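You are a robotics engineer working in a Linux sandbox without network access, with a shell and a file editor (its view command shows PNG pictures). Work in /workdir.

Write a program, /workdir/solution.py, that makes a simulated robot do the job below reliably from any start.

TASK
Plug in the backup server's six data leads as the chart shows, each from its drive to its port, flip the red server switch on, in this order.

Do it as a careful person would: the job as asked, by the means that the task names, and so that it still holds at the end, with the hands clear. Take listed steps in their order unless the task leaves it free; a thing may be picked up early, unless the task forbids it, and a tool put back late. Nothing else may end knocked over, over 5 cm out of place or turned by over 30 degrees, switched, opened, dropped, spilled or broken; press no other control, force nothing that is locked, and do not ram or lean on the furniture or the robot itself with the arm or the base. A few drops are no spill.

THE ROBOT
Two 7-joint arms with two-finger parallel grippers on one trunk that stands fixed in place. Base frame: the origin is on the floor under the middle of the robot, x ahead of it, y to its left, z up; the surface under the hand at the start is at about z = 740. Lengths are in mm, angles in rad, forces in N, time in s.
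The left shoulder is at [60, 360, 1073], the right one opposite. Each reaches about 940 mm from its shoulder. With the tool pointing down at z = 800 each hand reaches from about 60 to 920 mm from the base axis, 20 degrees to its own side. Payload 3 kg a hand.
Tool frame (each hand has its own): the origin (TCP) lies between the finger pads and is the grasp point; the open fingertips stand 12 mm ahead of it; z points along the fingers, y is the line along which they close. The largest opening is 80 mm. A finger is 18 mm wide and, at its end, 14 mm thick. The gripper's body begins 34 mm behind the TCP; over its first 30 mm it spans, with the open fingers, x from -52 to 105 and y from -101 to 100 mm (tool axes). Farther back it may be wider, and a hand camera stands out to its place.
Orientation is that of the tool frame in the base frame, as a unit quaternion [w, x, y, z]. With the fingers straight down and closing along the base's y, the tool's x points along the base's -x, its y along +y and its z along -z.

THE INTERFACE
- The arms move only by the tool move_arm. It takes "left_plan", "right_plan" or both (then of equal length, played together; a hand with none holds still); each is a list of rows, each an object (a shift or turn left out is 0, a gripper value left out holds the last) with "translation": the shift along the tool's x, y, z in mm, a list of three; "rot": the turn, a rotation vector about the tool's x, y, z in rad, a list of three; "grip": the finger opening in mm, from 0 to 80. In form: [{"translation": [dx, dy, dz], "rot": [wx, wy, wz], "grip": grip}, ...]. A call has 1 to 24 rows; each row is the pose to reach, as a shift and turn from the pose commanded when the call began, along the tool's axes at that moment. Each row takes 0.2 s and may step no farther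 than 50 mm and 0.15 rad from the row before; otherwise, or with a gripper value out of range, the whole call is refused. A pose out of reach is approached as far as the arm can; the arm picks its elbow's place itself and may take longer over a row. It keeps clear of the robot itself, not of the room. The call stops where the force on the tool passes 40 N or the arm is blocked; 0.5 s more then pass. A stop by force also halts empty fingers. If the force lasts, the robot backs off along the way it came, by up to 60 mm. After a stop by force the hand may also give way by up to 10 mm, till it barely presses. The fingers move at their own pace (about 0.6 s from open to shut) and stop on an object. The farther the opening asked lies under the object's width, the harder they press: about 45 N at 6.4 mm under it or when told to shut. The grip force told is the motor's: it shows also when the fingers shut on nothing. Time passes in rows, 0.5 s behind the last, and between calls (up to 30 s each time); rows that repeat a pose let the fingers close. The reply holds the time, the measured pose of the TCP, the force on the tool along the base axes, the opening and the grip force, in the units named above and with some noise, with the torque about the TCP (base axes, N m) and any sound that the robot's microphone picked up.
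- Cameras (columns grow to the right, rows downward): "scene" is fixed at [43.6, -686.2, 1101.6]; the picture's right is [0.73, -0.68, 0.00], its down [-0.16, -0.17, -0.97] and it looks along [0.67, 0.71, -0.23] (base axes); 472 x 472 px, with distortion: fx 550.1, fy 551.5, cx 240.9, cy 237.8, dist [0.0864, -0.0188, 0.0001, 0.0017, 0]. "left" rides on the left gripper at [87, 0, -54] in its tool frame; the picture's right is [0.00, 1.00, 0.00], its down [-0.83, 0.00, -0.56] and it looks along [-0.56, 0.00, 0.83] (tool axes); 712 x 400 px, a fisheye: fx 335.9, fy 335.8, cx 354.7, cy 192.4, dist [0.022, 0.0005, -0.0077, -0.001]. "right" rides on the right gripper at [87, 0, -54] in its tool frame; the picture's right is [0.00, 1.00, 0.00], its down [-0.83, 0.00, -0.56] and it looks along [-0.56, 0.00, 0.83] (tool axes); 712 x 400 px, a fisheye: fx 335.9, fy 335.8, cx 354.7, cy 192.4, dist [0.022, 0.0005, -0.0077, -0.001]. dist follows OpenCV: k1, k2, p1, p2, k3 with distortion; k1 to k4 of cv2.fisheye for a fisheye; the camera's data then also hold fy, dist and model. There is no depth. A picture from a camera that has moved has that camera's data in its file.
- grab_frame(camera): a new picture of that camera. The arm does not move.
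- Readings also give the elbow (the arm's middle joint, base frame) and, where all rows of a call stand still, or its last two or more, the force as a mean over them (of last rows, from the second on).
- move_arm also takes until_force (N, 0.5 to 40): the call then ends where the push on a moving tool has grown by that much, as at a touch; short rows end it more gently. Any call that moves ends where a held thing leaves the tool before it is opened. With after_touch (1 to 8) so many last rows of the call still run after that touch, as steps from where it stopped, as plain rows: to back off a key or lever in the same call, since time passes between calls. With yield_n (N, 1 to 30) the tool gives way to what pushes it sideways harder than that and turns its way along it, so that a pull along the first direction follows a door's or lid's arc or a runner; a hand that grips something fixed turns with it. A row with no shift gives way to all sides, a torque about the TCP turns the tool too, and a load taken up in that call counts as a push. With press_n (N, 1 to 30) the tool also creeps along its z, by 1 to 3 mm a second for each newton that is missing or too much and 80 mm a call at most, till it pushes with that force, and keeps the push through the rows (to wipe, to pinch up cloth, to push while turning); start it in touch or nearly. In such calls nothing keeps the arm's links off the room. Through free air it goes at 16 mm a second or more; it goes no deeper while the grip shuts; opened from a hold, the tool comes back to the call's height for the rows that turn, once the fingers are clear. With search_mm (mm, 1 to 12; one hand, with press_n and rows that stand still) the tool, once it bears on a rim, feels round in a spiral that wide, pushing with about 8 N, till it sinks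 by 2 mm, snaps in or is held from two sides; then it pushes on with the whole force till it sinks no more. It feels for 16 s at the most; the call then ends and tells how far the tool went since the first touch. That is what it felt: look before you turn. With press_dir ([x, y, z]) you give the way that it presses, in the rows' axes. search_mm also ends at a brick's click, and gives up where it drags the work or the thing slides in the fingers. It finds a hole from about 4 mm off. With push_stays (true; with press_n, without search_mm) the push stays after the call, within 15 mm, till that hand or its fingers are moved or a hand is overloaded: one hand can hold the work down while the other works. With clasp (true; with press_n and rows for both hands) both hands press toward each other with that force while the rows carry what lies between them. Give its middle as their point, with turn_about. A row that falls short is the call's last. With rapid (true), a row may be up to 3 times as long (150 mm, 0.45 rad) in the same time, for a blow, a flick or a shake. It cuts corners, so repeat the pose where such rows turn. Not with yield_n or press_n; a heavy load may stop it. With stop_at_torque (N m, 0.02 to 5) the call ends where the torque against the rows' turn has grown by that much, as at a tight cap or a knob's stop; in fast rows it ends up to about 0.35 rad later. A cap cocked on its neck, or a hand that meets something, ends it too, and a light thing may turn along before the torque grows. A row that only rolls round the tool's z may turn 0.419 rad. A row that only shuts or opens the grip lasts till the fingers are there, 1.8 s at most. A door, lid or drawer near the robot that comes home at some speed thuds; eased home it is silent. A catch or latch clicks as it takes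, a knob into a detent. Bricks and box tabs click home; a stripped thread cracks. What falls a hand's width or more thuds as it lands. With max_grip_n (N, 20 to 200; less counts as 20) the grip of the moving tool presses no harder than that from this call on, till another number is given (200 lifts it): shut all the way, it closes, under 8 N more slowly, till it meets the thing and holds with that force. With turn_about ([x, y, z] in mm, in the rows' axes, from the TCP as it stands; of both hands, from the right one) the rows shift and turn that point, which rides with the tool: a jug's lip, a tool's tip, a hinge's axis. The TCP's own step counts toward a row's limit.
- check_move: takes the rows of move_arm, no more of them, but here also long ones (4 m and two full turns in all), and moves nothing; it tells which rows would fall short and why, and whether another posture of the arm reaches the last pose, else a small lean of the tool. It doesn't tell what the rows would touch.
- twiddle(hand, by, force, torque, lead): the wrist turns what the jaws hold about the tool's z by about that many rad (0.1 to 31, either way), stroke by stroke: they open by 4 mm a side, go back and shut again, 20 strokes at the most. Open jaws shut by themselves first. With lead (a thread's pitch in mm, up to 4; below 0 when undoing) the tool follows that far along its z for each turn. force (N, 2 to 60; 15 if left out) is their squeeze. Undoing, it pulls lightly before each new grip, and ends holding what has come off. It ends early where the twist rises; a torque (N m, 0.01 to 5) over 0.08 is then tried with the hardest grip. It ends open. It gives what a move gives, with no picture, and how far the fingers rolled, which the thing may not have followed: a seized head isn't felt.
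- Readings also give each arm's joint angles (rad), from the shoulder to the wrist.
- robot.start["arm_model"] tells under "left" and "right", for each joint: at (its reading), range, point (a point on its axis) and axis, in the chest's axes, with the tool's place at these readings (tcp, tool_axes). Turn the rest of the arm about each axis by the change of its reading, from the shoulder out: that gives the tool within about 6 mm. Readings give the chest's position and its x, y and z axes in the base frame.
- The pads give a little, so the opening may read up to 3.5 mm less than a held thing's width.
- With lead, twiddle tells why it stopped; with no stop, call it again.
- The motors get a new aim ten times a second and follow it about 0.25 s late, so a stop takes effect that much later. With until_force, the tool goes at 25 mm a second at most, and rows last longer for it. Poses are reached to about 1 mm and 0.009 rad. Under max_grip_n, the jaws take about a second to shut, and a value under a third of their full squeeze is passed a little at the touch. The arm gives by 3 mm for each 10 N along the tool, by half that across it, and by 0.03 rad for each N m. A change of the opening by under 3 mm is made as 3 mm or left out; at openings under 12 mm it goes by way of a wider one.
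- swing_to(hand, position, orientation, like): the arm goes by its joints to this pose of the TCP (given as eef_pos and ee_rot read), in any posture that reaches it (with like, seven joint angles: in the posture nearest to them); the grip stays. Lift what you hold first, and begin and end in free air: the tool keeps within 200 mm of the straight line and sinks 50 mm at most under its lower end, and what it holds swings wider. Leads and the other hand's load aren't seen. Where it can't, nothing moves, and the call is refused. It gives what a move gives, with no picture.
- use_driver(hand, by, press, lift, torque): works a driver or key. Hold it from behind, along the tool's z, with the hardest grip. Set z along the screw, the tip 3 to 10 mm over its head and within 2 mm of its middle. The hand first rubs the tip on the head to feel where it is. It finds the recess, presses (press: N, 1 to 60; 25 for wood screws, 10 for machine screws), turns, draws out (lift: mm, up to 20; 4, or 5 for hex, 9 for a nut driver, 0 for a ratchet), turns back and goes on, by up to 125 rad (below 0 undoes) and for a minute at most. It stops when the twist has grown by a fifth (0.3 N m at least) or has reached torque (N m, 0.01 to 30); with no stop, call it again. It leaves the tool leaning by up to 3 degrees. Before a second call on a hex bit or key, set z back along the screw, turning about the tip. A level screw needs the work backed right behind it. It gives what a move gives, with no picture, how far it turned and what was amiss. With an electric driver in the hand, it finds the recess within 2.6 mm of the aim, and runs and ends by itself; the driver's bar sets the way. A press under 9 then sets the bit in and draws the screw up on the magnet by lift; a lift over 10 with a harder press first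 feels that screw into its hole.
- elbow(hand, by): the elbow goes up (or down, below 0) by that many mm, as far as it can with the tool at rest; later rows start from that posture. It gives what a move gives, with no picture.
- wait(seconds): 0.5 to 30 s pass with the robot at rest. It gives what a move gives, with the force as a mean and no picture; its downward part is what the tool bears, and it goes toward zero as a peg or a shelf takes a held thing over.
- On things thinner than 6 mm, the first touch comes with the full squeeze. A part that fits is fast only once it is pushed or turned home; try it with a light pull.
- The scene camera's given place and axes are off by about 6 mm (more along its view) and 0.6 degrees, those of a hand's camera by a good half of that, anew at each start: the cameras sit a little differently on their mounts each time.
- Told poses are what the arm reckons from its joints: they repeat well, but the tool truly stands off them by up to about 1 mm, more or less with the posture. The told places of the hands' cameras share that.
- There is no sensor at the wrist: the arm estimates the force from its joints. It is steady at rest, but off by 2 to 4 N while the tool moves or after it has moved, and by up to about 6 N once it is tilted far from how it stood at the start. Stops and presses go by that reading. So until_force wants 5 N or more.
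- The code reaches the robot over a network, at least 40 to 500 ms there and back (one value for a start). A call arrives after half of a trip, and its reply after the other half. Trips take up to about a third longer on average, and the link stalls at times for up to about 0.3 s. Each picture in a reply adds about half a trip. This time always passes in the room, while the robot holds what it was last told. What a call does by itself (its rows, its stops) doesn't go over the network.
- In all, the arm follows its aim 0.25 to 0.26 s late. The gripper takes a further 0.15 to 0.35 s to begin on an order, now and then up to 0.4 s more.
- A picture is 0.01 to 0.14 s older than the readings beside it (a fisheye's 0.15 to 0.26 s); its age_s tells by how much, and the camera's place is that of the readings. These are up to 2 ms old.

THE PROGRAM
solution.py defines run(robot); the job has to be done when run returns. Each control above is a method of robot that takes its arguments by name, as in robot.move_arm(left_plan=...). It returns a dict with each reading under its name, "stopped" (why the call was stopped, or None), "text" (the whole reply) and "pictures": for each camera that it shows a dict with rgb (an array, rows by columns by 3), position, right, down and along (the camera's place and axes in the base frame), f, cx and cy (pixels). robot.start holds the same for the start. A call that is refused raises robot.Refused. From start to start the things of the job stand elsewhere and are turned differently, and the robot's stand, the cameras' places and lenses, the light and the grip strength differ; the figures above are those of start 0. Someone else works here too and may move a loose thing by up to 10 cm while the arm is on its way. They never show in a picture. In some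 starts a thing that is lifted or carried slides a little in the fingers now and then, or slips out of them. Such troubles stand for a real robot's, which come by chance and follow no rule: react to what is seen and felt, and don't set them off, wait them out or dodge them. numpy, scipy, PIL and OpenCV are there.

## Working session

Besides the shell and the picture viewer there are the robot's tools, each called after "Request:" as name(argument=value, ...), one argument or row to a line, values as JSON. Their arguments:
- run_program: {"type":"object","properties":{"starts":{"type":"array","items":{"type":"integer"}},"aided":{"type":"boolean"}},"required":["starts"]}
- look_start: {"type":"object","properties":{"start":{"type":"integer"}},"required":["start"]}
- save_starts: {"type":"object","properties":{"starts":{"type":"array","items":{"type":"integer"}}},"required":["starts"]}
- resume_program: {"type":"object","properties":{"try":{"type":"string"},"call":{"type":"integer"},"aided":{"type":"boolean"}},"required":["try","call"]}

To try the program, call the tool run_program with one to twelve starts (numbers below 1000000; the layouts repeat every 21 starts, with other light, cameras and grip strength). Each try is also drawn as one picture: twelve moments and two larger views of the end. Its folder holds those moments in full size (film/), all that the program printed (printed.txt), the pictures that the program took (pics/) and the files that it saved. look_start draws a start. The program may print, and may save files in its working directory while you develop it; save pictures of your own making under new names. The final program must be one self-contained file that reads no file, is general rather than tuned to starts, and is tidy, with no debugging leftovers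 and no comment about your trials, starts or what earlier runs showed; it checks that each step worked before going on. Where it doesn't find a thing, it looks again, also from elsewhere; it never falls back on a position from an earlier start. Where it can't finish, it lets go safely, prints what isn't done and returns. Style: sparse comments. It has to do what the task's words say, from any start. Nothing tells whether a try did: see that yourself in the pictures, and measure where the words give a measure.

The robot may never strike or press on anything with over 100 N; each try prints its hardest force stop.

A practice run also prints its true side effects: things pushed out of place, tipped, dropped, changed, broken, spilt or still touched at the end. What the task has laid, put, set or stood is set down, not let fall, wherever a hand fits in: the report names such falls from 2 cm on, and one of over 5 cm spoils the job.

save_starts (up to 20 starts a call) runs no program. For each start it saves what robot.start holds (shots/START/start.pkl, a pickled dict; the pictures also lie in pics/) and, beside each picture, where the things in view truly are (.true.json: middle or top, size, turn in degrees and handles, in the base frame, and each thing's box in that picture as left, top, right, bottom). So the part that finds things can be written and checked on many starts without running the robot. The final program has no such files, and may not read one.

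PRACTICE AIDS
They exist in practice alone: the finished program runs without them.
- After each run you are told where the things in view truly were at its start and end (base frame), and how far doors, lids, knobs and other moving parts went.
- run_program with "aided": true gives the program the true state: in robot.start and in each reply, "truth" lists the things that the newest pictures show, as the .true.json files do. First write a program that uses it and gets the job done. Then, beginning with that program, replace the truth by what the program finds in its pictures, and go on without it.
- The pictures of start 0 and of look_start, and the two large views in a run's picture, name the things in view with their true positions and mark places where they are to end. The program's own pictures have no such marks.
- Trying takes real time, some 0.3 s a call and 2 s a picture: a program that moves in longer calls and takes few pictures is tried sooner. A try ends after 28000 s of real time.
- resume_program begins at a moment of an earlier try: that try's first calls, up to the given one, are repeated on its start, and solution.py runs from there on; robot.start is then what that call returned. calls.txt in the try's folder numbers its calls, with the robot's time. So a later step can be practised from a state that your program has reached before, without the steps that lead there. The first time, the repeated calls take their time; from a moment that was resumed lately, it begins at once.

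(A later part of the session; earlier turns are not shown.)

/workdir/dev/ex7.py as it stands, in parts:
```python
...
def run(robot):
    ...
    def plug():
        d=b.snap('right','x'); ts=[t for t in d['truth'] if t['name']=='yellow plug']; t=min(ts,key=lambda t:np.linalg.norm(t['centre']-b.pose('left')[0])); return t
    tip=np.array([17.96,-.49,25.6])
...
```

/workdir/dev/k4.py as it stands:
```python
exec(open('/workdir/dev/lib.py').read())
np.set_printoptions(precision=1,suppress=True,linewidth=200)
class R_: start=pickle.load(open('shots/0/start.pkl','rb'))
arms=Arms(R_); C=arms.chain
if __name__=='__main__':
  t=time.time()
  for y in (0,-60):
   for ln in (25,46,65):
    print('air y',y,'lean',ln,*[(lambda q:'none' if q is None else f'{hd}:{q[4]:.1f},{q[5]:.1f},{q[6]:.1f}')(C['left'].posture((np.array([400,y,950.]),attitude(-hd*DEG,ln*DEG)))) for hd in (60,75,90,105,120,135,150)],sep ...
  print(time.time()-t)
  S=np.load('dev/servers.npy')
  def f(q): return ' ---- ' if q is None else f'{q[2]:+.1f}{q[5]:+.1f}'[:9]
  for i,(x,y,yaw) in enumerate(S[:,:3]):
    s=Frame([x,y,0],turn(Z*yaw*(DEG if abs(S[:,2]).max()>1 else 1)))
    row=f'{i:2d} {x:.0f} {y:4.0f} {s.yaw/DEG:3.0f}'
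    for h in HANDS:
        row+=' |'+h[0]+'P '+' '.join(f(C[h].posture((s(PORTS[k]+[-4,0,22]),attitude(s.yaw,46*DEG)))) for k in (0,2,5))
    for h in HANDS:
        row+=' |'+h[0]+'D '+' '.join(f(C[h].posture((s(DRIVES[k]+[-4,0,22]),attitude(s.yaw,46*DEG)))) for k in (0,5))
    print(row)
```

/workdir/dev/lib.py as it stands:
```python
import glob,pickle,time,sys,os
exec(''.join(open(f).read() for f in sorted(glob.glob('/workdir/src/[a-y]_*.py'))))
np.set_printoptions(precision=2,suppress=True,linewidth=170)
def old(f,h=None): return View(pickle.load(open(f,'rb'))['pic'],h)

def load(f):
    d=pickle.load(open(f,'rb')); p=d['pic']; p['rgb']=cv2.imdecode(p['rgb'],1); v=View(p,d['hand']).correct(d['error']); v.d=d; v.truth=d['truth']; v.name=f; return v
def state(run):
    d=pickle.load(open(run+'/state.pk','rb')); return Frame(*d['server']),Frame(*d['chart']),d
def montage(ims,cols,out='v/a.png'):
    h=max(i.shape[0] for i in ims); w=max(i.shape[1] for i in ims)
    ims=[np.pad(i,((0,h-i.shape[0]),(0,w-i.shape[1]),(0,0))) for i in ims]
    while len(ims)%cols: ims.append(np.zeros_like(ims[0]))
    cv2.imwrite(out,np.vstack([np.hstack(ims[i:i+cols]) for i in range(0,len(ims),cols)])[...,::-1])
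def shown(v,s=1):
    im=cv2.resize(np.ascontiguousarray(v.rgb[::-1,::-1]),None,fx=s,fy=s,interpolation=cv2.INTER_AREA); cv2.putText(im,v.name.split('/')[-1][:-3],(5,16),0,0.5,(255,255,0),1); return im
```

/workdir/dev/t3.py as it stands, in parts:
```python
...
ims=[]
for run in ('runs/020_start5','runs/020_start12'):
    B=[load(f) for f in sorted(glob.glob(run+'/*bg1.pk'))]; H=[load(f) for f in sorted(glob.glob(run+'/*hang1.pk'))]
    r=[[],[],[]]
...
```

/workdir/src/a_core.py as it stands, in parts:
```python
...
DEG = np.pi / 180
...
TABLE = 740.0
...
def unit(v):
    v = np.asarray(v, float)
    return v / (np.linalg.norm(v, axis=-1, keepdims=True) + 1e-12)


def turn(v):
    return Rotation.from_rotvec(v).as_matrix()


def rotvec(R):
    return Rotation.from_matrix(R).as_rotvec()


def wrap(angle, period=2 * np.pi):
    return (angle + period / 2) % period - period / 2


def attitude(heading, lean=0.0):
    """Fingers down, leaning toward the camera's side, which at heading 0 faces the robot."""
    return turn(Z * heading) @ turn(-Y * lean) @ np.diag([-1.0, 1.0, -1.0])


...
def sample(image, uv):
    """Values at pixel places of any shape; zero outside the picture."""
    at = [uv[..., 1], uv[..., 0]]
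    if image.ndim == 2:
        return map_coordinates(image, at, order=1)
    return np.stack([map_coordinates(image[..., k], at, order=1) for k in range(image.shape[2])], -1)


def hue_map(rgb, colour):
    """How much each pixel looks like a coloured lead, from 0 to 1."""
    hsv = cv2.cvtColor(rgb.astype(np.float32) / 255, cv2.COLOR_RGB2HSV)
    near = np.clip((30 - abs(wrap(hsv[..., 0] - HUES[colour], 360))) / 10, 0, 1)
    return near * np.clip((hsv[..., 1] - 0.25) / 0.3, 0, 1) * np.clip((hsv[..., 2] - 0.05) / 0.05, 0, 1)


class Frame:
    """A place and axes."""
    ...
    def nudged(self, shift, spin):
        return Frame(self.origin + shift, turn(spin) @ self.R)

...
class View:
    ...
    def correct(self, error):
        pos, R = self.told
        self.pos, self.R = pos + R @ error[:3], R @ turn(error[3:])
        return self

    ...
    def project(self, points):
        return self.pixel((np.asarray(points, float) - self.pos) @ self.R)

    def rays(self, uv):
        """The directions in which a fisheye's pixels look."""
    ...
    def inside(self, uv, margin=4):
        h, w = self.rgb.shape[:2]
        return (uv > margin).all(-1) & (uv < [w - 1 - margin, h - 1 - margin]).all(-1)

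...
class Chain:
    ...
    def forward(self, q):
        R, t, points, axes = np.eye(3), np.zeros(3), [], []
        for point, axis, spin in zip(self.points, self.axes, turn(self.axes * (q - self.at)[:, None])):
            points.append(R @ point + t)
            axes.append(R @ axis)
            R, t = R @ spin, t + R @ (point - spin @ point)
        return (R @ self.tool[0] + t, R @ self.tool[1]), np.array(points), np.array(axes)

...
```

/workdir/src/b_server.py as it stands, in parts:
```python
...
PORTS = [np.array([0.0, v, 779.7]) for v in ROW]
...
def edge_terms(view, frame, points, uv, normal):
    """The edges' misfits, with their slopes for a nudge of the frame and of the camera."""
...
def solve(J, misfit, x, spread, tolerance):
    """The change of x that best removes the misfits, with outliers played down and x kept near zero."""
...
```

```bash
cd /workdir; cat > dev/k5.py <<'E'
__name__='x'; exec(open('/workdir/dev/k4.py').read())
def fix(ch,goal,q,n=30):
    q=np.array(q,float)
    for s in range(n):
        (p,R),P,A=ch.forward(q); e=np.r_[goal[0]-p,300*rotvec(goal[1]@R.T)]
        if np.linalg.norm(e)<.5: return q,P
        J=np.vstack([np.cross(A,p-P).T,300*A.T]); J[:,2]=0
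        d=np.linalg.solve(J.T@J+30*np.eye(7),J.T@e); q=q+d/max(1,abs(d).max()/.3)
    return None,None
print(C['left'].range.T,C['right'].range.T,sep='\n')
for (x,y,yaw),h,k in [((488,62,4),'right',3),((488,62,4),'left',2),((512,-8,-4),'right',3),((620,-88,-2),'right',3),((620,-88,-2),'right',0),((670,-108,10),'right',3),((638,38,0),'left',2),((658,-84,-14),'left',2)]:
    s=Frame([x,y,0],turn(Z*yaw*DEG)); g=s(PORTS[k]+[-4,0,22]),attitude(s.yaw,46*DEG); print(x,y,yaw,h,k)
    q=np.array([1.4,.8,-1.0,2.3,0,0,.9])
    for q3 in (-1.5,-1.2,-.9,-.6,-.3):
        q[2]=q3; r,P=fix(C[h],g,q)
        if r is not None: q=r; print('    ',r,P[3].round())
E
python3 dev/k5.py
```

```text
[[-2.9 -1.7 -2.9  0.1 -2.9 -0.6 -3.6]
 [ 2.9  1.7  2.9  3.   2.9  3.1  2.1]]
[[-2.9 -1.7 -2.9  0.1 -2.9 -0.6 -3.6]
 [ 2.9  1.7  2.9  3.   2.9  3.1  2.1]]
488 62 4 right 3
     [ 2.   1.7 -1.5  2.  -1.3 -0.8  3. ] [  10.  -41. 1020.]
     [ 1.9  1.2 -1.2  2.2 -1.2 -0.3  2.4] [  39.  -50. 1174.]
     [ 1.8  1.  -0.9  2.3  0.2 -0.2  1.1] [  46.  -61. 1203.]
     [ 1.7  0.9 -0.6  2.2  1.2 -0.3  0. ] [  77.  -64. 1210.]
     [ 1.4  0.8 -0.3  2.1  1.3 -0.5 -0.3] [ 138.  -83. 1227.]
488 62 4 left 2
     [ 2.   2.  -1.5  2.3 -1.1 -1.   2.9] [  4.  63. 950.]
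     [ 1.9  1.2 -1.2  2.5 -0.6 -0.5  1.9] [  30.   49. 1169.]
     [ 1.8  0.9 -0.9  2.6  0.2 -0.4  1.1] [  65.   69. 1221.]
     [ 1.6  0.8 -0.6  2.5  0.8 -0.5  0.5] [ 112.   87. 1245.]
     [ 1.3  0.7 -0.3  2.4  1.  -0.6  0.1] [ 165.  113. 1259.]
512 -8 -4 right 3
     [ 1.9  1.8 -1.5  2.1 -1.3 -0.8  3. ] [  24.  -42. 1009.]
     [ 1.8  1.1 -1.2  2.3 -0.9 -0.3  2.2] [  52.  -51. 1180.]
     [ 1.8  1.  -0.9  2.4  0.3 -0.3  1.1] [  64.  -63. 1209.]
     [ 1.6  0.9 -0.6  2.3  1.1 -0.4  0.2] [ 101.  -71. 1221.]
     [ 1.3  0.8 -0.3  2.2  1.3 -0.5 -0.2] [ 160.  -96. 1238.]
620 -88 -2 right 3
     [ 1.6  1.8 -1.5  2.1 -1.  -0.9  2.6] [ 137.  -50. 1004.]
     [ 1.5  1.3 -1.2  2.2 -0.8 -0.5  1.9] [ 157.  -55. 1140.]
     [ 1.4  1.  -0.9  2.3 -0.2 -0.4  1.2] [ 183.  -87. 1203.]
     [ 1.2  0.9 -0.6  2.3  0.4 -0.5  0.5] [ 211. -115. 1227.]
     [ 0.9  0.8 -0.3  2.2  0.7 -0.5  0.1] [ 244. -147. 1238.]
620 -88 -2 right 0
     [ 1.6  1.7 -1.5  1.6 -1.5 -0.7  3.1] [ 144.  -46. 1041.]
     [ 1.5  1.3 -1.2  1.6 -1.9 -0.4  3.2] [ 164.  -55. 1125.]
     [ 1.4  1.2 -0.9  1.4 -2.8 -0.3  4. ] [ 187.  -68. 1147.]
     [ 1.3  1.1 -0.6  1.5 -3.7 -0.3  4.8] [ 194.  -74. 1157.]
     [ 1.1  1.  -0.3  1.6 -4.5 -0.4  5.4] [ 218.  -94. 1179.]
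670 -108 10 right 3
     [ 1.4  1.8 -1.5  1.9 -0.7 -1.   2.2] [205. -77. 999.]
     [ 1.3  1.4 -1.2  2.  -0.7 -0.8  1.7] [ 223.  -80. 1111.]
     [ 1.1  1.1 -0.9  2.1 -0.5 -0.6  1.2] [ 249. -118. 1185.]
     [ 0.9  0.9 -0.6  2.1 -0.2 -0.6  0.7] [ 271. -159. 1220.]
     [ 0.7  0.8 -0.3  2.1  0.1 -0.5  0.3] [ 291. -195. 1235.]
638 38 0 left 2
     [ 1.5  1.7 -1.5  1.9 -1.1 -0.8  2.7] [ 150.   50. 1025.]
     [ 1.5  1.3 -1.2  2.  -1.  -0.5  2.2] [ 166.   58. 1138.]
     [ 1.4  1.  -0.9  2.1 -0.3 -0.3  1.3] [ 184.   83. 1193.]
     [ 1.2  0.9 -0.6  2.1  0.5 -0.4  0.5] [ 205.  102. 1211.]
     [ 1.   0.9 -0.3  2.   0.9 -0.4 -0.1] [ 238.  128. 1219.]
658 -84 -14 left 2
     [ 1.4  1.7 -1.5  1.4 -1.2 -0.7  2.7] [ 192.   63. 1040.]
     [ 1.4  1.4 -1.2  1.5 -1.3 -0.5  2.5] [ 202.   68. 1108.]
     [ 1.2  1.1 -0.9  1.7 -1.1 -0.3  1.9] [ 218.   90. 1165.]
     [ 1.2  1.  -0.6  1.8  0.1 -0.3  0.7] [ 219.   96. 1182.]
     [ 1.1  1.  -0.3  1.7  1.1 -0.3 -0.4] [ 233.  104. 1177.]
```

```bash
cd /workdir; cat > src/c_plug.py <<'E'
# A plug's own axes: from the middle of its body along its width, its thickness, and toward its tip.
SIGNS = np.array([[a, b, c] for a in (-1, 1) for b in (-1, 1) for c in (-1, 1)])
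BODY = np.vstack([SIGNS * half for half in ([8.5, 5, 11], [7.5, 6, 11], [7.5, 5, 12])])
BLADE = SIGNS * [6.5, 2.5, 5] + 17 * Z
TAIL = ((-14, 3.3), (-17, 2.8), (-22, 2.0), (-26, 2.0))
TIP = 22.0


def plug_outline(view, plug):
    """Points on the plug's outline in a picture, with the outward normals there."""
    corners = plug(BODY)
    uv = view.project(corners).astype(np.float32)
    ring = cv2.convexHull(uv, returnPoints=False)[:, 0]
    points, normals = [], []
    for a, b in zip(ring, np.roll(ring, -1)):
        count = int(np.linalg.norm(corners[b] - corners[a]) / 2.5)
        for s in (np.arange(count) + 0.5) / max(count, 1):
            points.append(corners[a] + s * (corners[b] - corners[a]))
            normals.append((uv[b] - uv[a])[::-1] * [1, -1])
    sides = len(points)
    across = unit(np.cross(plug.R[:, 2], plug.origin - view.pos))
    outward = view.project(plug.origin + across) - view.project(plug.origin)
    for along, radius in TAIL:
        points += [plug(along * Z) + sign * radius * across for sign in (1, -1)]
        normals += [outward, -outward]
    points, normals = np.array(points), unit(normals)
    beyond = view.project(points) + 1.5 * normals
    tail = view.project(np.array([plug(along * Z) + sign * 4.5 * across for along in (-12, -30) for sign in (1, -1)]))
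    body = np.arange(len(points)) < sides
    hidden = np.where(body, within(tail, beyond) | within(view.project(plug(BLADE)), beyond), within(uv, beyond))
    return points[~hidden], normals[~hidden]


def within(corners, uv):
    """Which pixels lie in the corners' convex hull."""
    hull = cv2.convexHull(corners.astype(np.float32))[:, 0]
    normals = (np.roll(hull, -1, 0) - hull)[:, ::-1] * [1, -1]
    return (((uv[:, None] - hull) * normals).sum(-1) <= 0).all(1)


def plug_edges(view, image, plug, reach, keep=None):
    """The outline's points, where their edges lie in the image, the normals and the edges' strengths."""
    points, normals = plug_outline(view, plug)
    if keep:
        points, normals = points[keep(points)], normals[keep(points)]
    uv = view.project(points)
    steps = np.arange(-reach - 1.5, reach + 1.51, 0.5)
    cut = sample(image, uv[:, None] + steps[:, None] * normals[:, None])
    drop = (cut[:, :-6] + cut[:, 1:-5] + cut[:, 2:-4] - cut[:, 4:-2] - cut[:, 5:-1] - cut[:, 6:]) / 3
    if drop.ndim == 3:
        drop = np.linalg.norm(drop, axis=2)
    steps = steps[3:-3]
    best = (drop * (1 - 0.3 * (steps / reach) ** 2)).argmax(1)
    near = np.maximum(drop, 0) ** 2 * (abs(steps - steps[best][:, None]) <= 1) + 1e-12
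    offset = (near * steps).sum(1) / near.sum(1)
    return points, uv + offset[:, None] * normals, normals, drop[range(len(best)), best] * view.inside(uv)


def fit_plug(sights, start, spread, reaches=(7, 5, 4, 3, 2, 2), keep=None):
    """Fit a plug to (view, image) pairs; also tells, for each, the share of the outline that is seen there."""
    basis, x = np.kron(np.eye(2), start.R), np.zeros(6)
    for reach in reaches:
        plug = start.nudged(*(basis @ x).reshape(2, 3))
        slopes, misfits, shares = [], [], []
        for view, image in sights:
            points, uv, normals, strength = plug_edges(view, image, plug, reach, keep)
            misfit, J, _ = edge_terms(view, plug, points, uv, normals)
            slopes.append(J[strength > 0.25] @ basis)
            misfits.append(misfit[strength > 0.25])
            shares.append(np.mean(np.clip(2 * strength, 0, 1) / (1 + (misfit / 1.2) ** 4)))
        x = x + solve(np.vstack(slopes), np.concatenate(misfits), x, np.array(spread), reach / 3)
    return start.nudged(*(basis @ x).reshape(2, 3)), np.array(shares)


def contrast(view):
    """The picture scaled so that any plain edge counts as one."""
    return cv2.GaussianBlur(np.sqrt(view.rgb.astype(np.float32)), (0, 0), 0.7) / 2


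def table_map(view, colour):
    """How much each pixel looks like a lead of this colour lying on the table."""
    if colour != "white":
        return hue_map(view.rgb, colour)
    rgb = cv2.GaussianBlur(view.rgb, (0, 0), 0.7)
    rise = np.log((rgb.min(2) + 8.0) / (cv2.medianBlur(rgb.min(2), 81) + 8.0)).astype(np.float32)
    top = np.maximum(cv2.dilate(rise, np.ones((5, 5))), 0.2)
    return np.clip(2 * rise / top - 0.4, 0, 1) * (rgb.min(2) > 0.7 * rgb.max(2))


def change_map(view, empty):
    """How much each pixel differs from a picture of the same place without the plug."""
    pixels = np.stack(np.meshgrid(*map(np.arange, view.rgb.shape[1::-1])), -1)
    uv = empty.project(view.pos + 500 * view.rays(pixels)).astype(np.float32)
    now, then = (cv2.GaussianBlur(v.rgb.astype(np.float32), (0, 0), 0.8) + 5 for v in (view, empty))
    then = cv2.remap(then, uv[..., 0], uv[..., 1], cv2.INTER_LINEAR, borderMode=cv2.BORDER_REPLICATE)
    then *= np.median(now / then, (0, 1))
    box = np.ones((3, 3))
    sure = np.maximum(now - cv2.dilate(then, box), cv2.erode(then, box) - now).max(2)
    change = np.linalg.norm(now - then, axis=2)
    level = np.maximum(cv2.dilate(change, np.ones((4, 4))), 14)
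    return np.clip(2 * change / level - 0.5, 0, 1) * np.clip(cv2.dilate(sure, box) / 3 - 0.5, 0, 1)


def lying_plugs(view, colour, allowed):
    """The plugs of a colour on the table, best first, as (share of the outline seen, frame)."""
    image = table_map(view, colour)
    corner, size, pitch = np.array([1000.0, 760.0, TABLE + 7]), (760, 370), 2.0
    flat = view.flat(corner, -pitch * Y, -pitch * X, size, image)
    cols, rows = np.meshgrid(np.arange(-21, 22), np.arange(-21, 22))
    turns = np.arange(0, 360, 15) * DEG
    scores = []
    for yaw in turns:
        a, w, _ = np.moveaxis(np.stack([-pitch * rows, -pitch * cols, 0 * rows], -1) @ turn(Z * yaw), -1, 0)
        body = (abs(a) < 10.5) & (abs(w) < 7)
        ring = (abs(w) > 13) & (abs(w) < 19) & (abs(a) < 20) | (a > 27) & (a < 34) & (abs(w) < 14)
        tail = (a < -15) & (a > -34) & (abs(w) < 2.5)
        bank = (a < -20) & (a > -34) & (abs(w) > 7) & (abs(w) < 13)
        fat, thin = (cv2.filter2D(flat, -1, (on / on.sum() - off / off.sum()).astype(np.float32))
                     for on, off in ((body, ring), (tail, bank)))
        scores.append(np.maximum(fat, 0) * np.clip(thin + 0.3, 0, 1))
    cols, rows = np.meshgrid(*map(np.arange, size))
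    places = corner - pitch * (rows[..., None] * X + cols[..., None] * Y)
    score, found = np.max(scores, 0) * allowed(places), []
    for _ in range(5):
        at = np.unravel_index(score.argmax(), score.shape)
        if score[at] < 0.2:
            break
        axis = turn(Z * turns[np.argmax([s[at] for s in scores])]) @ X
        start = Frame(places[at] - Z, np.array([np.cross(Z, axis), Z, axis]).T)
        plug, shares = fit_plug([(view, image)], start, [5, 0.7, 5, 0.03, 0.3, 0.03], (4, 3, 3, 2, 2))
        found.append((np.sqrt(score[at] * shares[0]), plug))
        score[np.linalg.norm(places - places[at], axis=2) < 20] = 0
    return sorted(found, key=lambda f: -f[0])


def hanging_plug(sights, near, span):
    """The plug that hangs about there, and the shares of its outline seen in each picture."""
    places = near + np.stack(np.meshgrid(*[np.arange(-s, s + 1, 3.0) for s in span]), -1).reshape(-1, 3)
    blobs, cords, vote = [], [], 0
    for view, image in sights:
        scale = view.f[0] / np.linalg.norm(near - view.pos)
        small, wide, large = (cv2.blur(image, (int(a * scale), int(b * scale))) for a, b in ((11, 18), (40, 18), (30, 60)))
        blobs.append(small - 0.6 * wide - 0.6 * large)
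        cords.append(cv2.GaussianBlur(image, (0, 0), 1.5 * scale) - cv2.GaussianBlur(image, (0, 0), 6 * scale))
        vote = vote + sample(blobs[-1], view.project(places))
    axes = unit([[a, b, -1] for a in np.arange(-1.2, 1.21, 0.08) for b in np.arange(-1.2, 1.21, 0.08)])
    starts = []
    for _ in range(6):
        at = vote.argmax()
        tails = places[at] - axes[:, None] * np.array([20, 27, 34])[:, None]
        cord = sum(sample(c, view.project(tails)).mean(1) for (view, _), c in zip(sights, cords))
        starts.append((vote[at] + 1.5 * cord.max(), places[at], axes[cord.argmax()]))
        vote[np.linalg.norm(places - places[at], axis=1) < 15] = -np.inf
    spread, fits = [10, 10, 10, 0.3, 0.3, 0.5], []
    for _, place, axis in sorted(starts, key=lambda s: -s[0])[:2]:
        width = unit(np.cross(Y, axis))
        R = np.array([width, np.cross(axis, width), axis]).T
        fits += [fit_plug(sights, Frame(place, R @ turn(Z * twist)), spread) for twist in np.arange(0, 180, 30) * DEG]
    return fit_plug(sights, max(fits, key=lambda f: f[1].sum())[0], spread, (3, 2, 2, 2))


E
cat >> dev/lib.py <<'E'
def draw(v,plug,half=60,s=3,img=None,col=(255,0,255)):
    c=v.project(plug.origin); x0,y0=np.clip((c-half).astype(int),0,np.array(v.rgb.shape[1::-1])-2*half)
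    src=v.rgb if img is None else np.repeat((img*255).astype(np.uint8)[...,None],3,2)
    im=cv2.resize(src[y0:y0+2*half,x0:x0+2*half],None,fx=s,fy=s,interpolation=cv2.INTER_CUBIC)
    for p in list(v.project(plug_outline(v,plug)[0]))+list(v.project(plug(BLADE[1::2]))): cv2.circle(im,tuple((((p-[x0,y0])+.5)*s-.5).round().astype(int).tolist()),1,col,-1)
    return np.ascontiguousarray(im[::-1,::-1])
def versus(plug,truth,colour):
    ts=[t for t in truth or [] if t['name']==colour+' plug']
    if not ts: return 'no truth'
    c=plug(1.5*Z); t=min(ts,key=lambda t:np.linalg.norm(t['centre']-c)); w=plug.R[:,0]
    return f"d{(c-t['centre']).round(1)} yaw{wrap(np.arctan2(w[1],w[0])-t['yaw']*DEG,np.pi)/DEG:.0f} tilt{np.arccos(-plug.R[2,2])/DEG:.0f}/{t['tilt']}"
E
cat > dev/t4.py <<'E'
exec(open('/workdir/dev/lib.py').read())
np.set_printoptions(precision=2)
ims=[]
for run in ('runs/018_start5','runs/020_start5','runs/020_start12'):
    B=[load(f) for f in sorted(glob.glob(run+'/*bg1.pk'))]; H=[load(f) for f in sorted(glob.glob(run+'/*hang1.pk'))]
    S=[(h,change_map(h,b)) for h,b in zip(H,B)]
    for sel in ([1,2,-1],[-1,-2,2]):
        s=[S[i] for i in sel]; t=time.time(); p,sh=hanging_plug(s,np.array([400,0,930.]),(60,60,39)); print(versus(p,s[0][0].truth,'white'),sh,round(time.time()-t,1))
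    ims+=[draw(v,p,45) for v,m in s]+[draw(v,p,45,img=m) for v,m in s]
for run,names in (('010',['h3','h4']),('010',['h3','g6r']),('008',['h1','h2'])):
    V=[old(f'runs/{run}_start17/{n}.pkl').correct(np.array([.49,2.97,-2.14,-.0025,-.0047,.002])*(run=='010')) for n in names]; tr=pickle.load(open(f'runs/{run}_start17/{names[0]}.pkl','rb'))['truth']
    c=min([t for t in tr if t['name']=='yellow plug'],key=lambda t:t['centre'][2])['centre']
    s=[(v,hue_map(v.rgb,'yellow')) for v in V]; p,sh=hanging_plug(s,np.array(c)+[20,-20,10],(60,60,39)); print(versus(p,tr,'yellow'),sh); ims+=[draw(v,p,45) for v in V]
montage(ims,6)
E
python3 dev/t4.py
```

```text
d[-0.5 -0.9 -2.3] yaw-1 tilt12/3 [0.38 0.41 0.88] 0.3
d[ 1.6  1.4 -1.8] yaw2 tilt2/3 [0.94 0.96 0.39] 0.3
d[  7.6 -17.6   6.8] yaw-29 tilt17/3 [0.27 0.26 0.8 ] 0.3
d[ -0.7   7.3 -10.5] yaw-79 tilt55/2 [0.45 0.33 0.62] 0.3
d[-1.  -3.6 -0.9] yaw51 tilt12/3 [0.52 0.36 0.83] 0.3
d[-1.5  5.1 -3.7] yaw58 tilt45/2 [0.86 0.57 0.27] 0.3
d[-4.3 -0.9 -1.9] yaw24 tilt9/12 [0.78 0.92]
d[-7.5 -3.  -1.6] yaw40 tilt10/12 [0.7  0.66]
d[-3.2 -2.  -1.1] yaw0 tilt2/3 [0.9  0.94]
```

View /workdir/v/a.png

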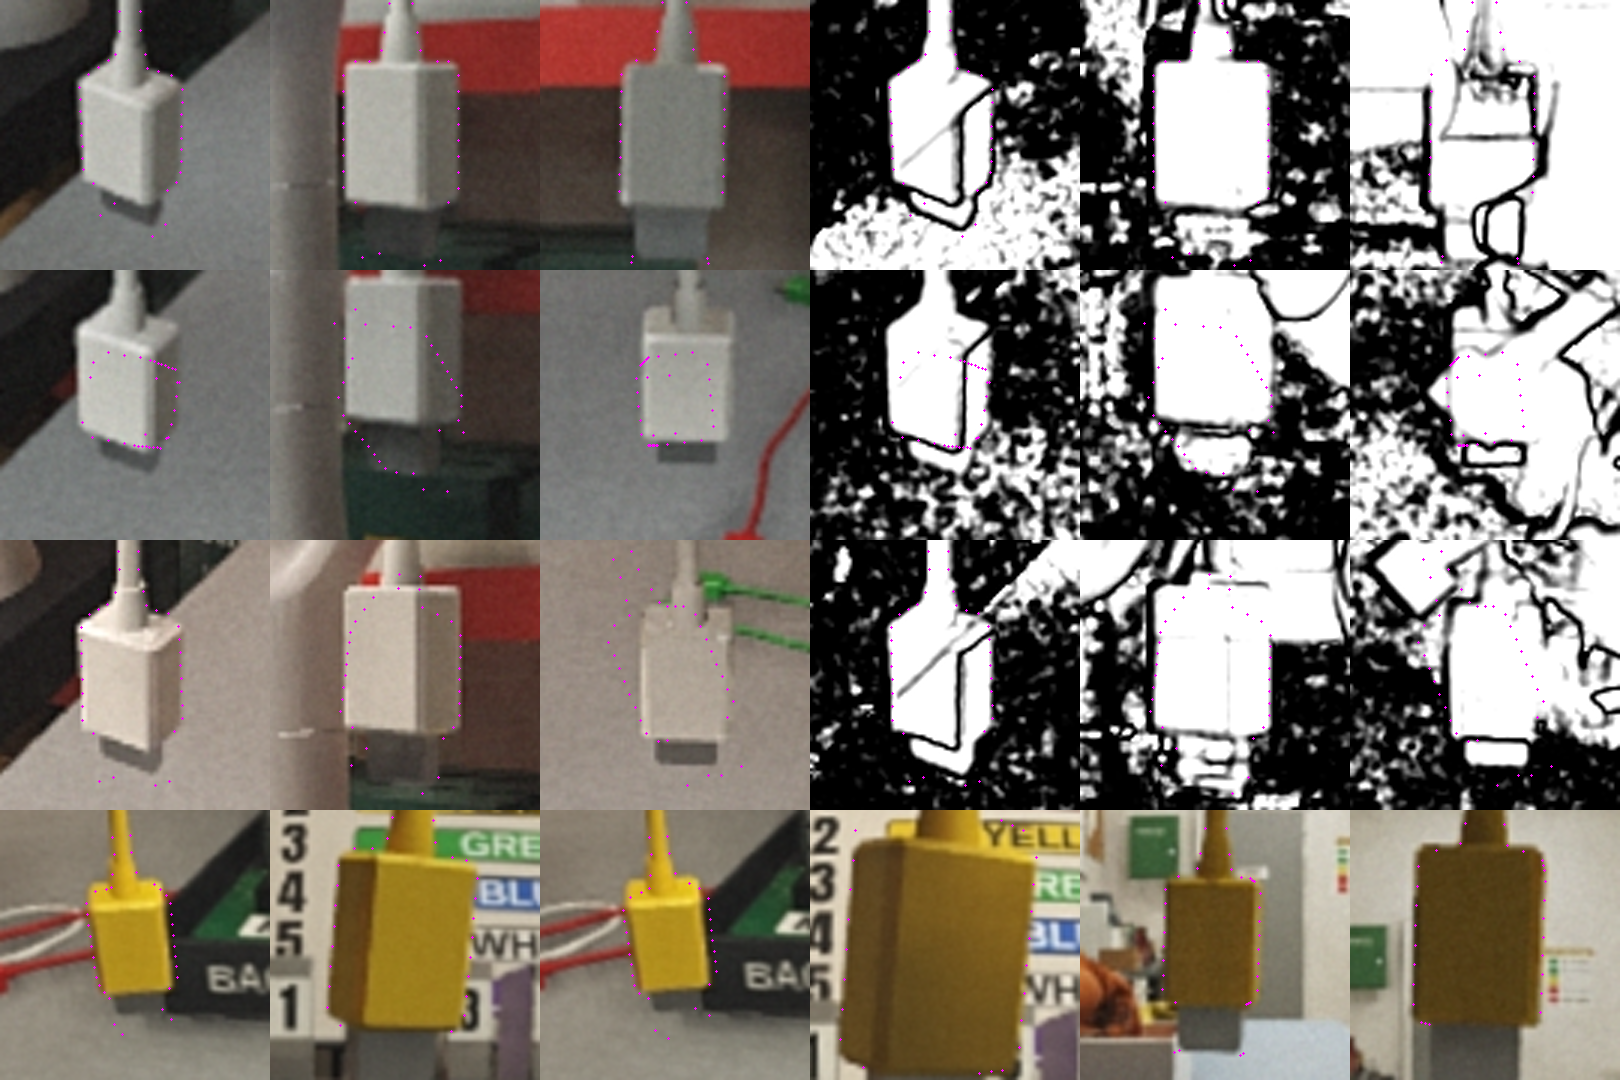

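```bash
cd /workdir; ls; ls src dev runs; wc -l src/*; cat src/a_core.py
```

```text
__pycache__
dev
pics
runs
shots
solution.py
src
start0
v
dev:
ba.py
base.py
build.sh
cams17.pkl
chartpos.py
charts.npy
ex1.py
ex2.py
ex3.py
ex4.py
ex5.py
ex6.py
ex7.py
ex8.py
ex9.py
fitmodel.py
k2.py
k3.py
k4.py
k5.py
kin.py
lib.py
m1.py
m2.py
m3.py
m4.py
mont.py
rec.py
servers.npy
show.py
t1.py
t2.py
t3.py
t4.py
x0.npy

runs:
002_start1
003_start0
004_start0
005_start0
006_start0
007_start17
008_start17
009_start17
010_start17
011_start17
012_start0
012_start17
012_start2
012_start3
013_start17
014_start17
015_start9
016_start17
017_start1
017_start10
017_start12
017_start13
017_start5
017_start9
018_start1
018_start12
018_start5
018_start9
019_start1
020_start12
020_start5

src:
a_core.py
b_server.py
c_plug.py
e_job.py
  302 src/a_core.py
  217 src/b_server.py
  161 src/c_plug.py
   53 src/e_job.py
  733 total
"""Plug the backup server's data leads in as its chart shows, then switch it on."""
import cv2
import numpy as np
from scipy.ndimage import map_coordinates
from scipy.optimize import linear_sum_assignment
from scipy.spatial.transform import Rotation

cv2.setNumThreads(1)

X, Y, Z = np.eye(3)
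DEG = np.pi / 180
HANDS = ("left", "right")
OUT = {"left": 1, "right": -1}
OTHER = {"left": "right", "right": "left"}
TABLE = 740.0
HUES = {"red": 0, "yellow": 48, "green": 128, "blue": 218, "purple": 276}


class Setback(Exception):
    """A step did not work, and the state has to be looked at anew."""


def unit(v):
    v = np.asarray(v, float)
    return v / (np.linalg.norm(v, axis=-1, keepdims=True) + 1e-12)


def turn(v):
    return Rotation.from_rotvec(v).as_matrix()


def rotvec(R):
    return Rotation.from_matrix(R).as_rotvec()


def wrap(angle, period=2 * np.pi):
    return (angle + period / 2) % period - period / 2


def attitude(heading, lean=0.0):
    """Fingers down, leaning toward the camera's side, which at heading 0 faces the robot."""
    return turn(Z * heading) @ turn(-Y * lean) @ np.diag([-1.0, 1.0, -1.0])


def heading_of(R):
    return np.arctan2(-R[0, 1], R[1, 1])


def blend(a, b, s):
    """A pose part of the way from a to b that never takes the wrist round the back."""
    ha, hb = heading_of(a[1]), heading_of(b[1])
    Ra, Rb = turn(-Z * ha) @ a[1], turn(-Z * hb) @ b[1]
    R = turn(Z * (ha + s * (hb - ha))) @ Ra @ turn(s * rotvec(Ra.T @ Rb))
    return a[0] + s * (b[0] - a[0]), R


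def sample(image, uv):
    """Values at pixel places of any shape; zero outside the picture."""
    at = [uv[..., 1], uv[..., 0]]
    if image.ndim == 2:
        return map_coordinates(image, at, order=1)
    return np.stack([map_coordinates(image[..., k], at, order=1) for k in range(image.shape[2])], -1)


def hue_map(rgb, colour):
    """How much each pixel looks like a coloured lead, from 0 to 1."""
    hsv = cv2.cvtColor(rgb.astype(np.float32) / 255, cv2.COLOR_RGB2HSV)
    near = np.clip((30 - abs(wrap(hsv[..., 0] - HUES[colour], 360))) / 10, 0, 1)
    return near * np.clip((hsv[..., 1] - 0.25) / 0.3, 0, 1) * np.clip((hsv[..., 2] - 0.05) / 0.05, 0, 1)


class Frame:
    """A place and axes."""

    def __init__(self, origin, R):
        self.origin, self.R = np.asarray(origin, float), R

    def __call__(self, *points):
        return np.asarray(points if len(points) > 1 else points[0], float) @ self.R.T + self.origin

    def local(self, points):
        return (points - self.origin) @ self.R

    def nudged(self, shift, spin):
        return Frame(self.origin + shift, turn(spin) @ self.R)

    @property
    def yaw(self):
        return heading_of(self.R)


class View:
    """A picture with its camera."""

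    def __init__(self, picture, hand=None):
        self.rgb = np.asarray(picture["rgb"])
        self.hand = hand
        u, _, vt = np.linalg.svd(np.array([picture[k] for k in ("right", "down", "along")], float).T)
        self.told = np.array(picture["position"], float), u @ vt
        self.pos, self.R = self.told
        self.f = np.array([picture["f"], picture.get("fy", picture["f"])])
        self.c = np.array([picture["cx"], picture["cy"]])
        self.k = np.array(picture.get("dist", np.zeros(5)), float)
        self.fisheye = picture.get("model") == "fisheye"

    def correct(self, error):
        pos, R = self.told
        self.pos, self.R = pos + R @ error[:3], R @ turn(error[3:])
        return self

    def pixel(self, q):
        k = self.k
        if self.fisheye:
            r = np.hypot(q[..., 0], q[..., 1]) + 1e-9
            t = np.minimum(np.arctan2(r, q[..., 2]), 1.4)
            s = t * t
            gain = t * (1 + s * (k[0] + s * (k[1] + s * (k[2] + s * k[3])))) / r
            return q[..., :2] * gain[..., None] * self.f + self.c
        m = q[..., :2] / np.maximum(q[..., 2:], 1.0)
        s = np.minimum((m * m).sum(-1, keepdims=True), 1.0)
        return m * (1 + s * (k[0] + s * k[1])) * self.f + self.c

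    def project(self, points):
        return self.pixel((np.asarray(points, float) - self.pos) @ self.R)

    def rays(self, uv):
        """The directions in which a fisheye's pixels look."""
        m, k = (uv - self.c) / self.f, self.k
        t = d = np.linalg.norm(m, axis=-1, keepdims=True) + 1e-9
        for _ in range(4):
            s = t * t
            t = d / (1 + s * (k[0] + s * (k[1] + s * (k[2] + s * k[3]))))
        return np.concatenate([m * np.sin(t) / d, np.cos(t)], -1) @ self.R.T

    def slope(self, points):
        """Pixels moved per mm along the base axes, for each point: n x 3 x 2."""
        return (self.project(points[:, None] + 0.1 * np.eye(3)) - self.project(points)[:, None]) / 0.1

    def inside(self, uv, margin=4):
        h, w = self.rgb.shape[:2]
        return (uv > margin).all(-1) & (uv < [w - 1 - margin, h - 1 - margin]).all(-1)

    def flat(self, corner, across, down, size, image=None):
        """The picture as it would lie on a plane."""
        cols, rows = np.meshgrid(np.arange(size[0]), np.arange(size[1]))
        uv = self.project(corner + cols[..., None] * across + rows[..., None] * down).astype(np.float32)
        return cv2.remap(self.rgb if image is None else image, uv[..., 0], uv[..., 1], cv2.INTER_LINEAR)


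class Chain:
    """An arm's joints."""

    def __init__(self, model, chest):
        self.at, self.range = np.array(model["at"]), np.array(model["range"])
        self.points, self.axes = chest(np.array(model["point"])), unit(model["axis"]) @ chest.R.T
        self.tool = chest(model["tcp"]), chest.R @ np.array(model["tool_axes"]).T

    def forward(self, q):
        R, t, points, axes = np.eye(3), np.zeros(3), [], []
        for point, axis, spin in zip(self.points, self.axes, turn(self.axes * (q - self.at)[:, None])):
            points.append(R @ point + t)
            axes.append(R @ axis)
            R, t = R @ spin, t + R @ (point - spin @ point)
        return (R @ self.tool[0] + t, R @ self.tool[1]), np.array(points), np.array(axes)

    def posture(self, goal):
        """Joint angles for a pose, with the elbow upright as far as the joints allow; None if out of reach."""
        q = np.array([0, -0.3, 0, 2.4, 0, 1.2, 0])
        start = self.forward(q)[0]
        for s in np.r_[np.linspace(0.1, 1, 10), np.ones(15)]:
            (p, R), points, axes = self.forward(q)
            aim = blend(start, goal, s)
            error = np.r_[aim[0] - p, 300 * rotvec(aim[1] @ R.T)]
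            J = np.vstack([np.cross(axes, p - points).T, 300 * axes.T])
            excess = q - np.clip(q, self.range[:, 0] + 0.15, self.range[:, 1] - 0.15)
            pull = 1e4 * (excess != 0)
            pull[2], excess[2] = 30, q[2]
            q = q + np.clip(np.linalg.solve(J.T @ J + np.diag(pull + 50), J.T @ error - pull * excess), -0.4, 0.4)
        return q if np.linalg.norm(error) < 5 else None


class Arms:
    """Moves, readings and pictures of both hands."""

    def __init__(self, robot):
        self.robot = robot
        self.read = robot.start
        self.aim = {h: self.pose(h) for h in HANDS}
        self.error = {h: np.zeros(6) for h in HANDS}
        self.holding = set()
        self.sounds = []
        chest = Frame(self.read["chest position"], np.array(self.read["chest axes"]).T)
        self.chain = {h: Chain(self.read["arm_model"][h], chest) for h in HANDS}
        self.mount = {}
        for h in HANDS:
            view = View(robot.start["pictures"][h])
            p, R = self.pose(h)
            self.mount[h] = R.T @ (view.pos - p), R.T @ view.R

    def pose(self, hand):
        w, x, y, z = self.read[hand + "_ee_rot"]
        return np.array(self.read[hand + "_eef_pos"], float), Rotation.from_quat([x, y, z, w]).as_matrix()

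    def width(self, hand):
        return self.read[hand + "_grip_width"]

    def call(self, name, **arguments):
        try:
            self.read = getattr(self.robot, name)(**arguments)
        except self.robot.Refused as why:
            raise Setback(f"{name} was refused: {why}")
        self.sounds += [line for line in self.read["text"].split("\n") if line.startswith("heard")]
        return not self.read["stopped"] and "short by" not in self.read["text"]

    def settle(self, *hands):
        """Take the measured poses as the commanded ones, as the robot does after a stop."""
        for h in hands:
            self.aim[h] = self.pose(h)

    def check_hold(self):
        lost = [h for h in self.holding if self.width(h) < 8]
        self.holding -= set(lost)
        if lost:
            raise Setback(f"the plug slipped out of the {lost[0]} hand")

    def rows(self, hand, poses):
        p0, R0 = self.aim[hand]
        return [{"translation": (R0.T @ (p - p0)).tolist(), "rot": rotvec(R0.T @ R).tolist()} for p, R in poses]

    def travel(self, paths, step=45.0, grip=None, rest=0, must=True, **options):
        """Take the hands through their lists of poses together; tells whether they arrived."""
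        poses = {h: [] for h in paths}
        last = {h: self.aim[h] for h in paths}
        for goals in zip(*paths.values()):
            legs = [(last[h], goal) for h, goal in zip(paths, goals)]
            length = max(np.linalg.norm(b[0] - a[0]) for a, b in legs)
            angle = max(np.linalg.norm(rotvec(blend(a, b, s)[1].T @ blend(a, b, s + 0.01)[1]))
                        for a, b in legs for s in (0, 0.5, 0.99)) * 100
            n = int(max(length / step, angle / 0.14)) + 1
            for h, (a, b) in zip(paths, legs):
                poses[h] += [blend(a, b, (i + 1) / n) for i in range(n)]
                last[h] = b
        total = len(poses[h]) + rest
        size = -(-total // -(-total // 20))
        for first in range(0, total, size):
            part = {h: (poses[h] + [last[h]] * rest)[first:first + size] for h in paths}
            plans = {h + "_plan": self.rows(h, part[h]) for h in paths}
            if grip is not None:
                for plan in plans.values():
                    plan[0]["grip"] = float(grip)
            arrived = self.call("move_arm", **plans, **options)
            self.aim.update({h: part[h][-1] for h in paths})
            if not arrived:
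                self.settle(*paths)
            self.check_hold()
            if not arrived:
                if must:
                    raise Setback(f"a move ended early: {self.read['stopped'] or 'out of reach'}")
                return False
        return True

    def move(self, hand, *poses, **options):
        return self.travel({hand: list(poses)}, **options)

    def swing(self, hand, pose, like):
        x, y, z, w = Rotation.from_matrix(pose[1]).as_quat()
        arrived = self.call("swing_to", hand=hand, position=pose[0].tolist(), orientation=[w, x, y, z], like=like)
        self.aim[hand] = pose if arrived else self.pose(hand)
        self.check_hold()

    def shift(self, hand, by, **options):
        p, R = self.aim[hand]
        return self.move(hand, (p + by, R), **options)

    def grip(self, hand, opening):
        if opening:
            self.holding.discard(hand)
        self.move(hand, self.aim[hand], grip=opening, rest=2, must=False)

    def wait(self, seconds):
        self.call("wait", seconds=seconds)
        self.check_hold()

    def look(self, hand):
        picture = self.robot.grab_frame(camera=hand)["pictures"][hand]
        return View(picture, hand).correct(self.error[hand])

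    def tool_of(self, view):
        """The pose of the hand that took a picture."""
        offset, axes = self.mount[view.hand]
        R = view.told[1] @ axes.T
        return view.told[0] - R @ offset, R

    def facing(self, hand, eye, target):
        """The hand's pose that puts its camera at the eye, looking at the target."""
        along = unit(target - eye)
        right = unit(np.cross(Z, along))
        offset, axes = self.mount[hand]
        R = np.array([right, np.cross(along, right), along]).T @ axes.T
        return eye - R @ offset, R
```

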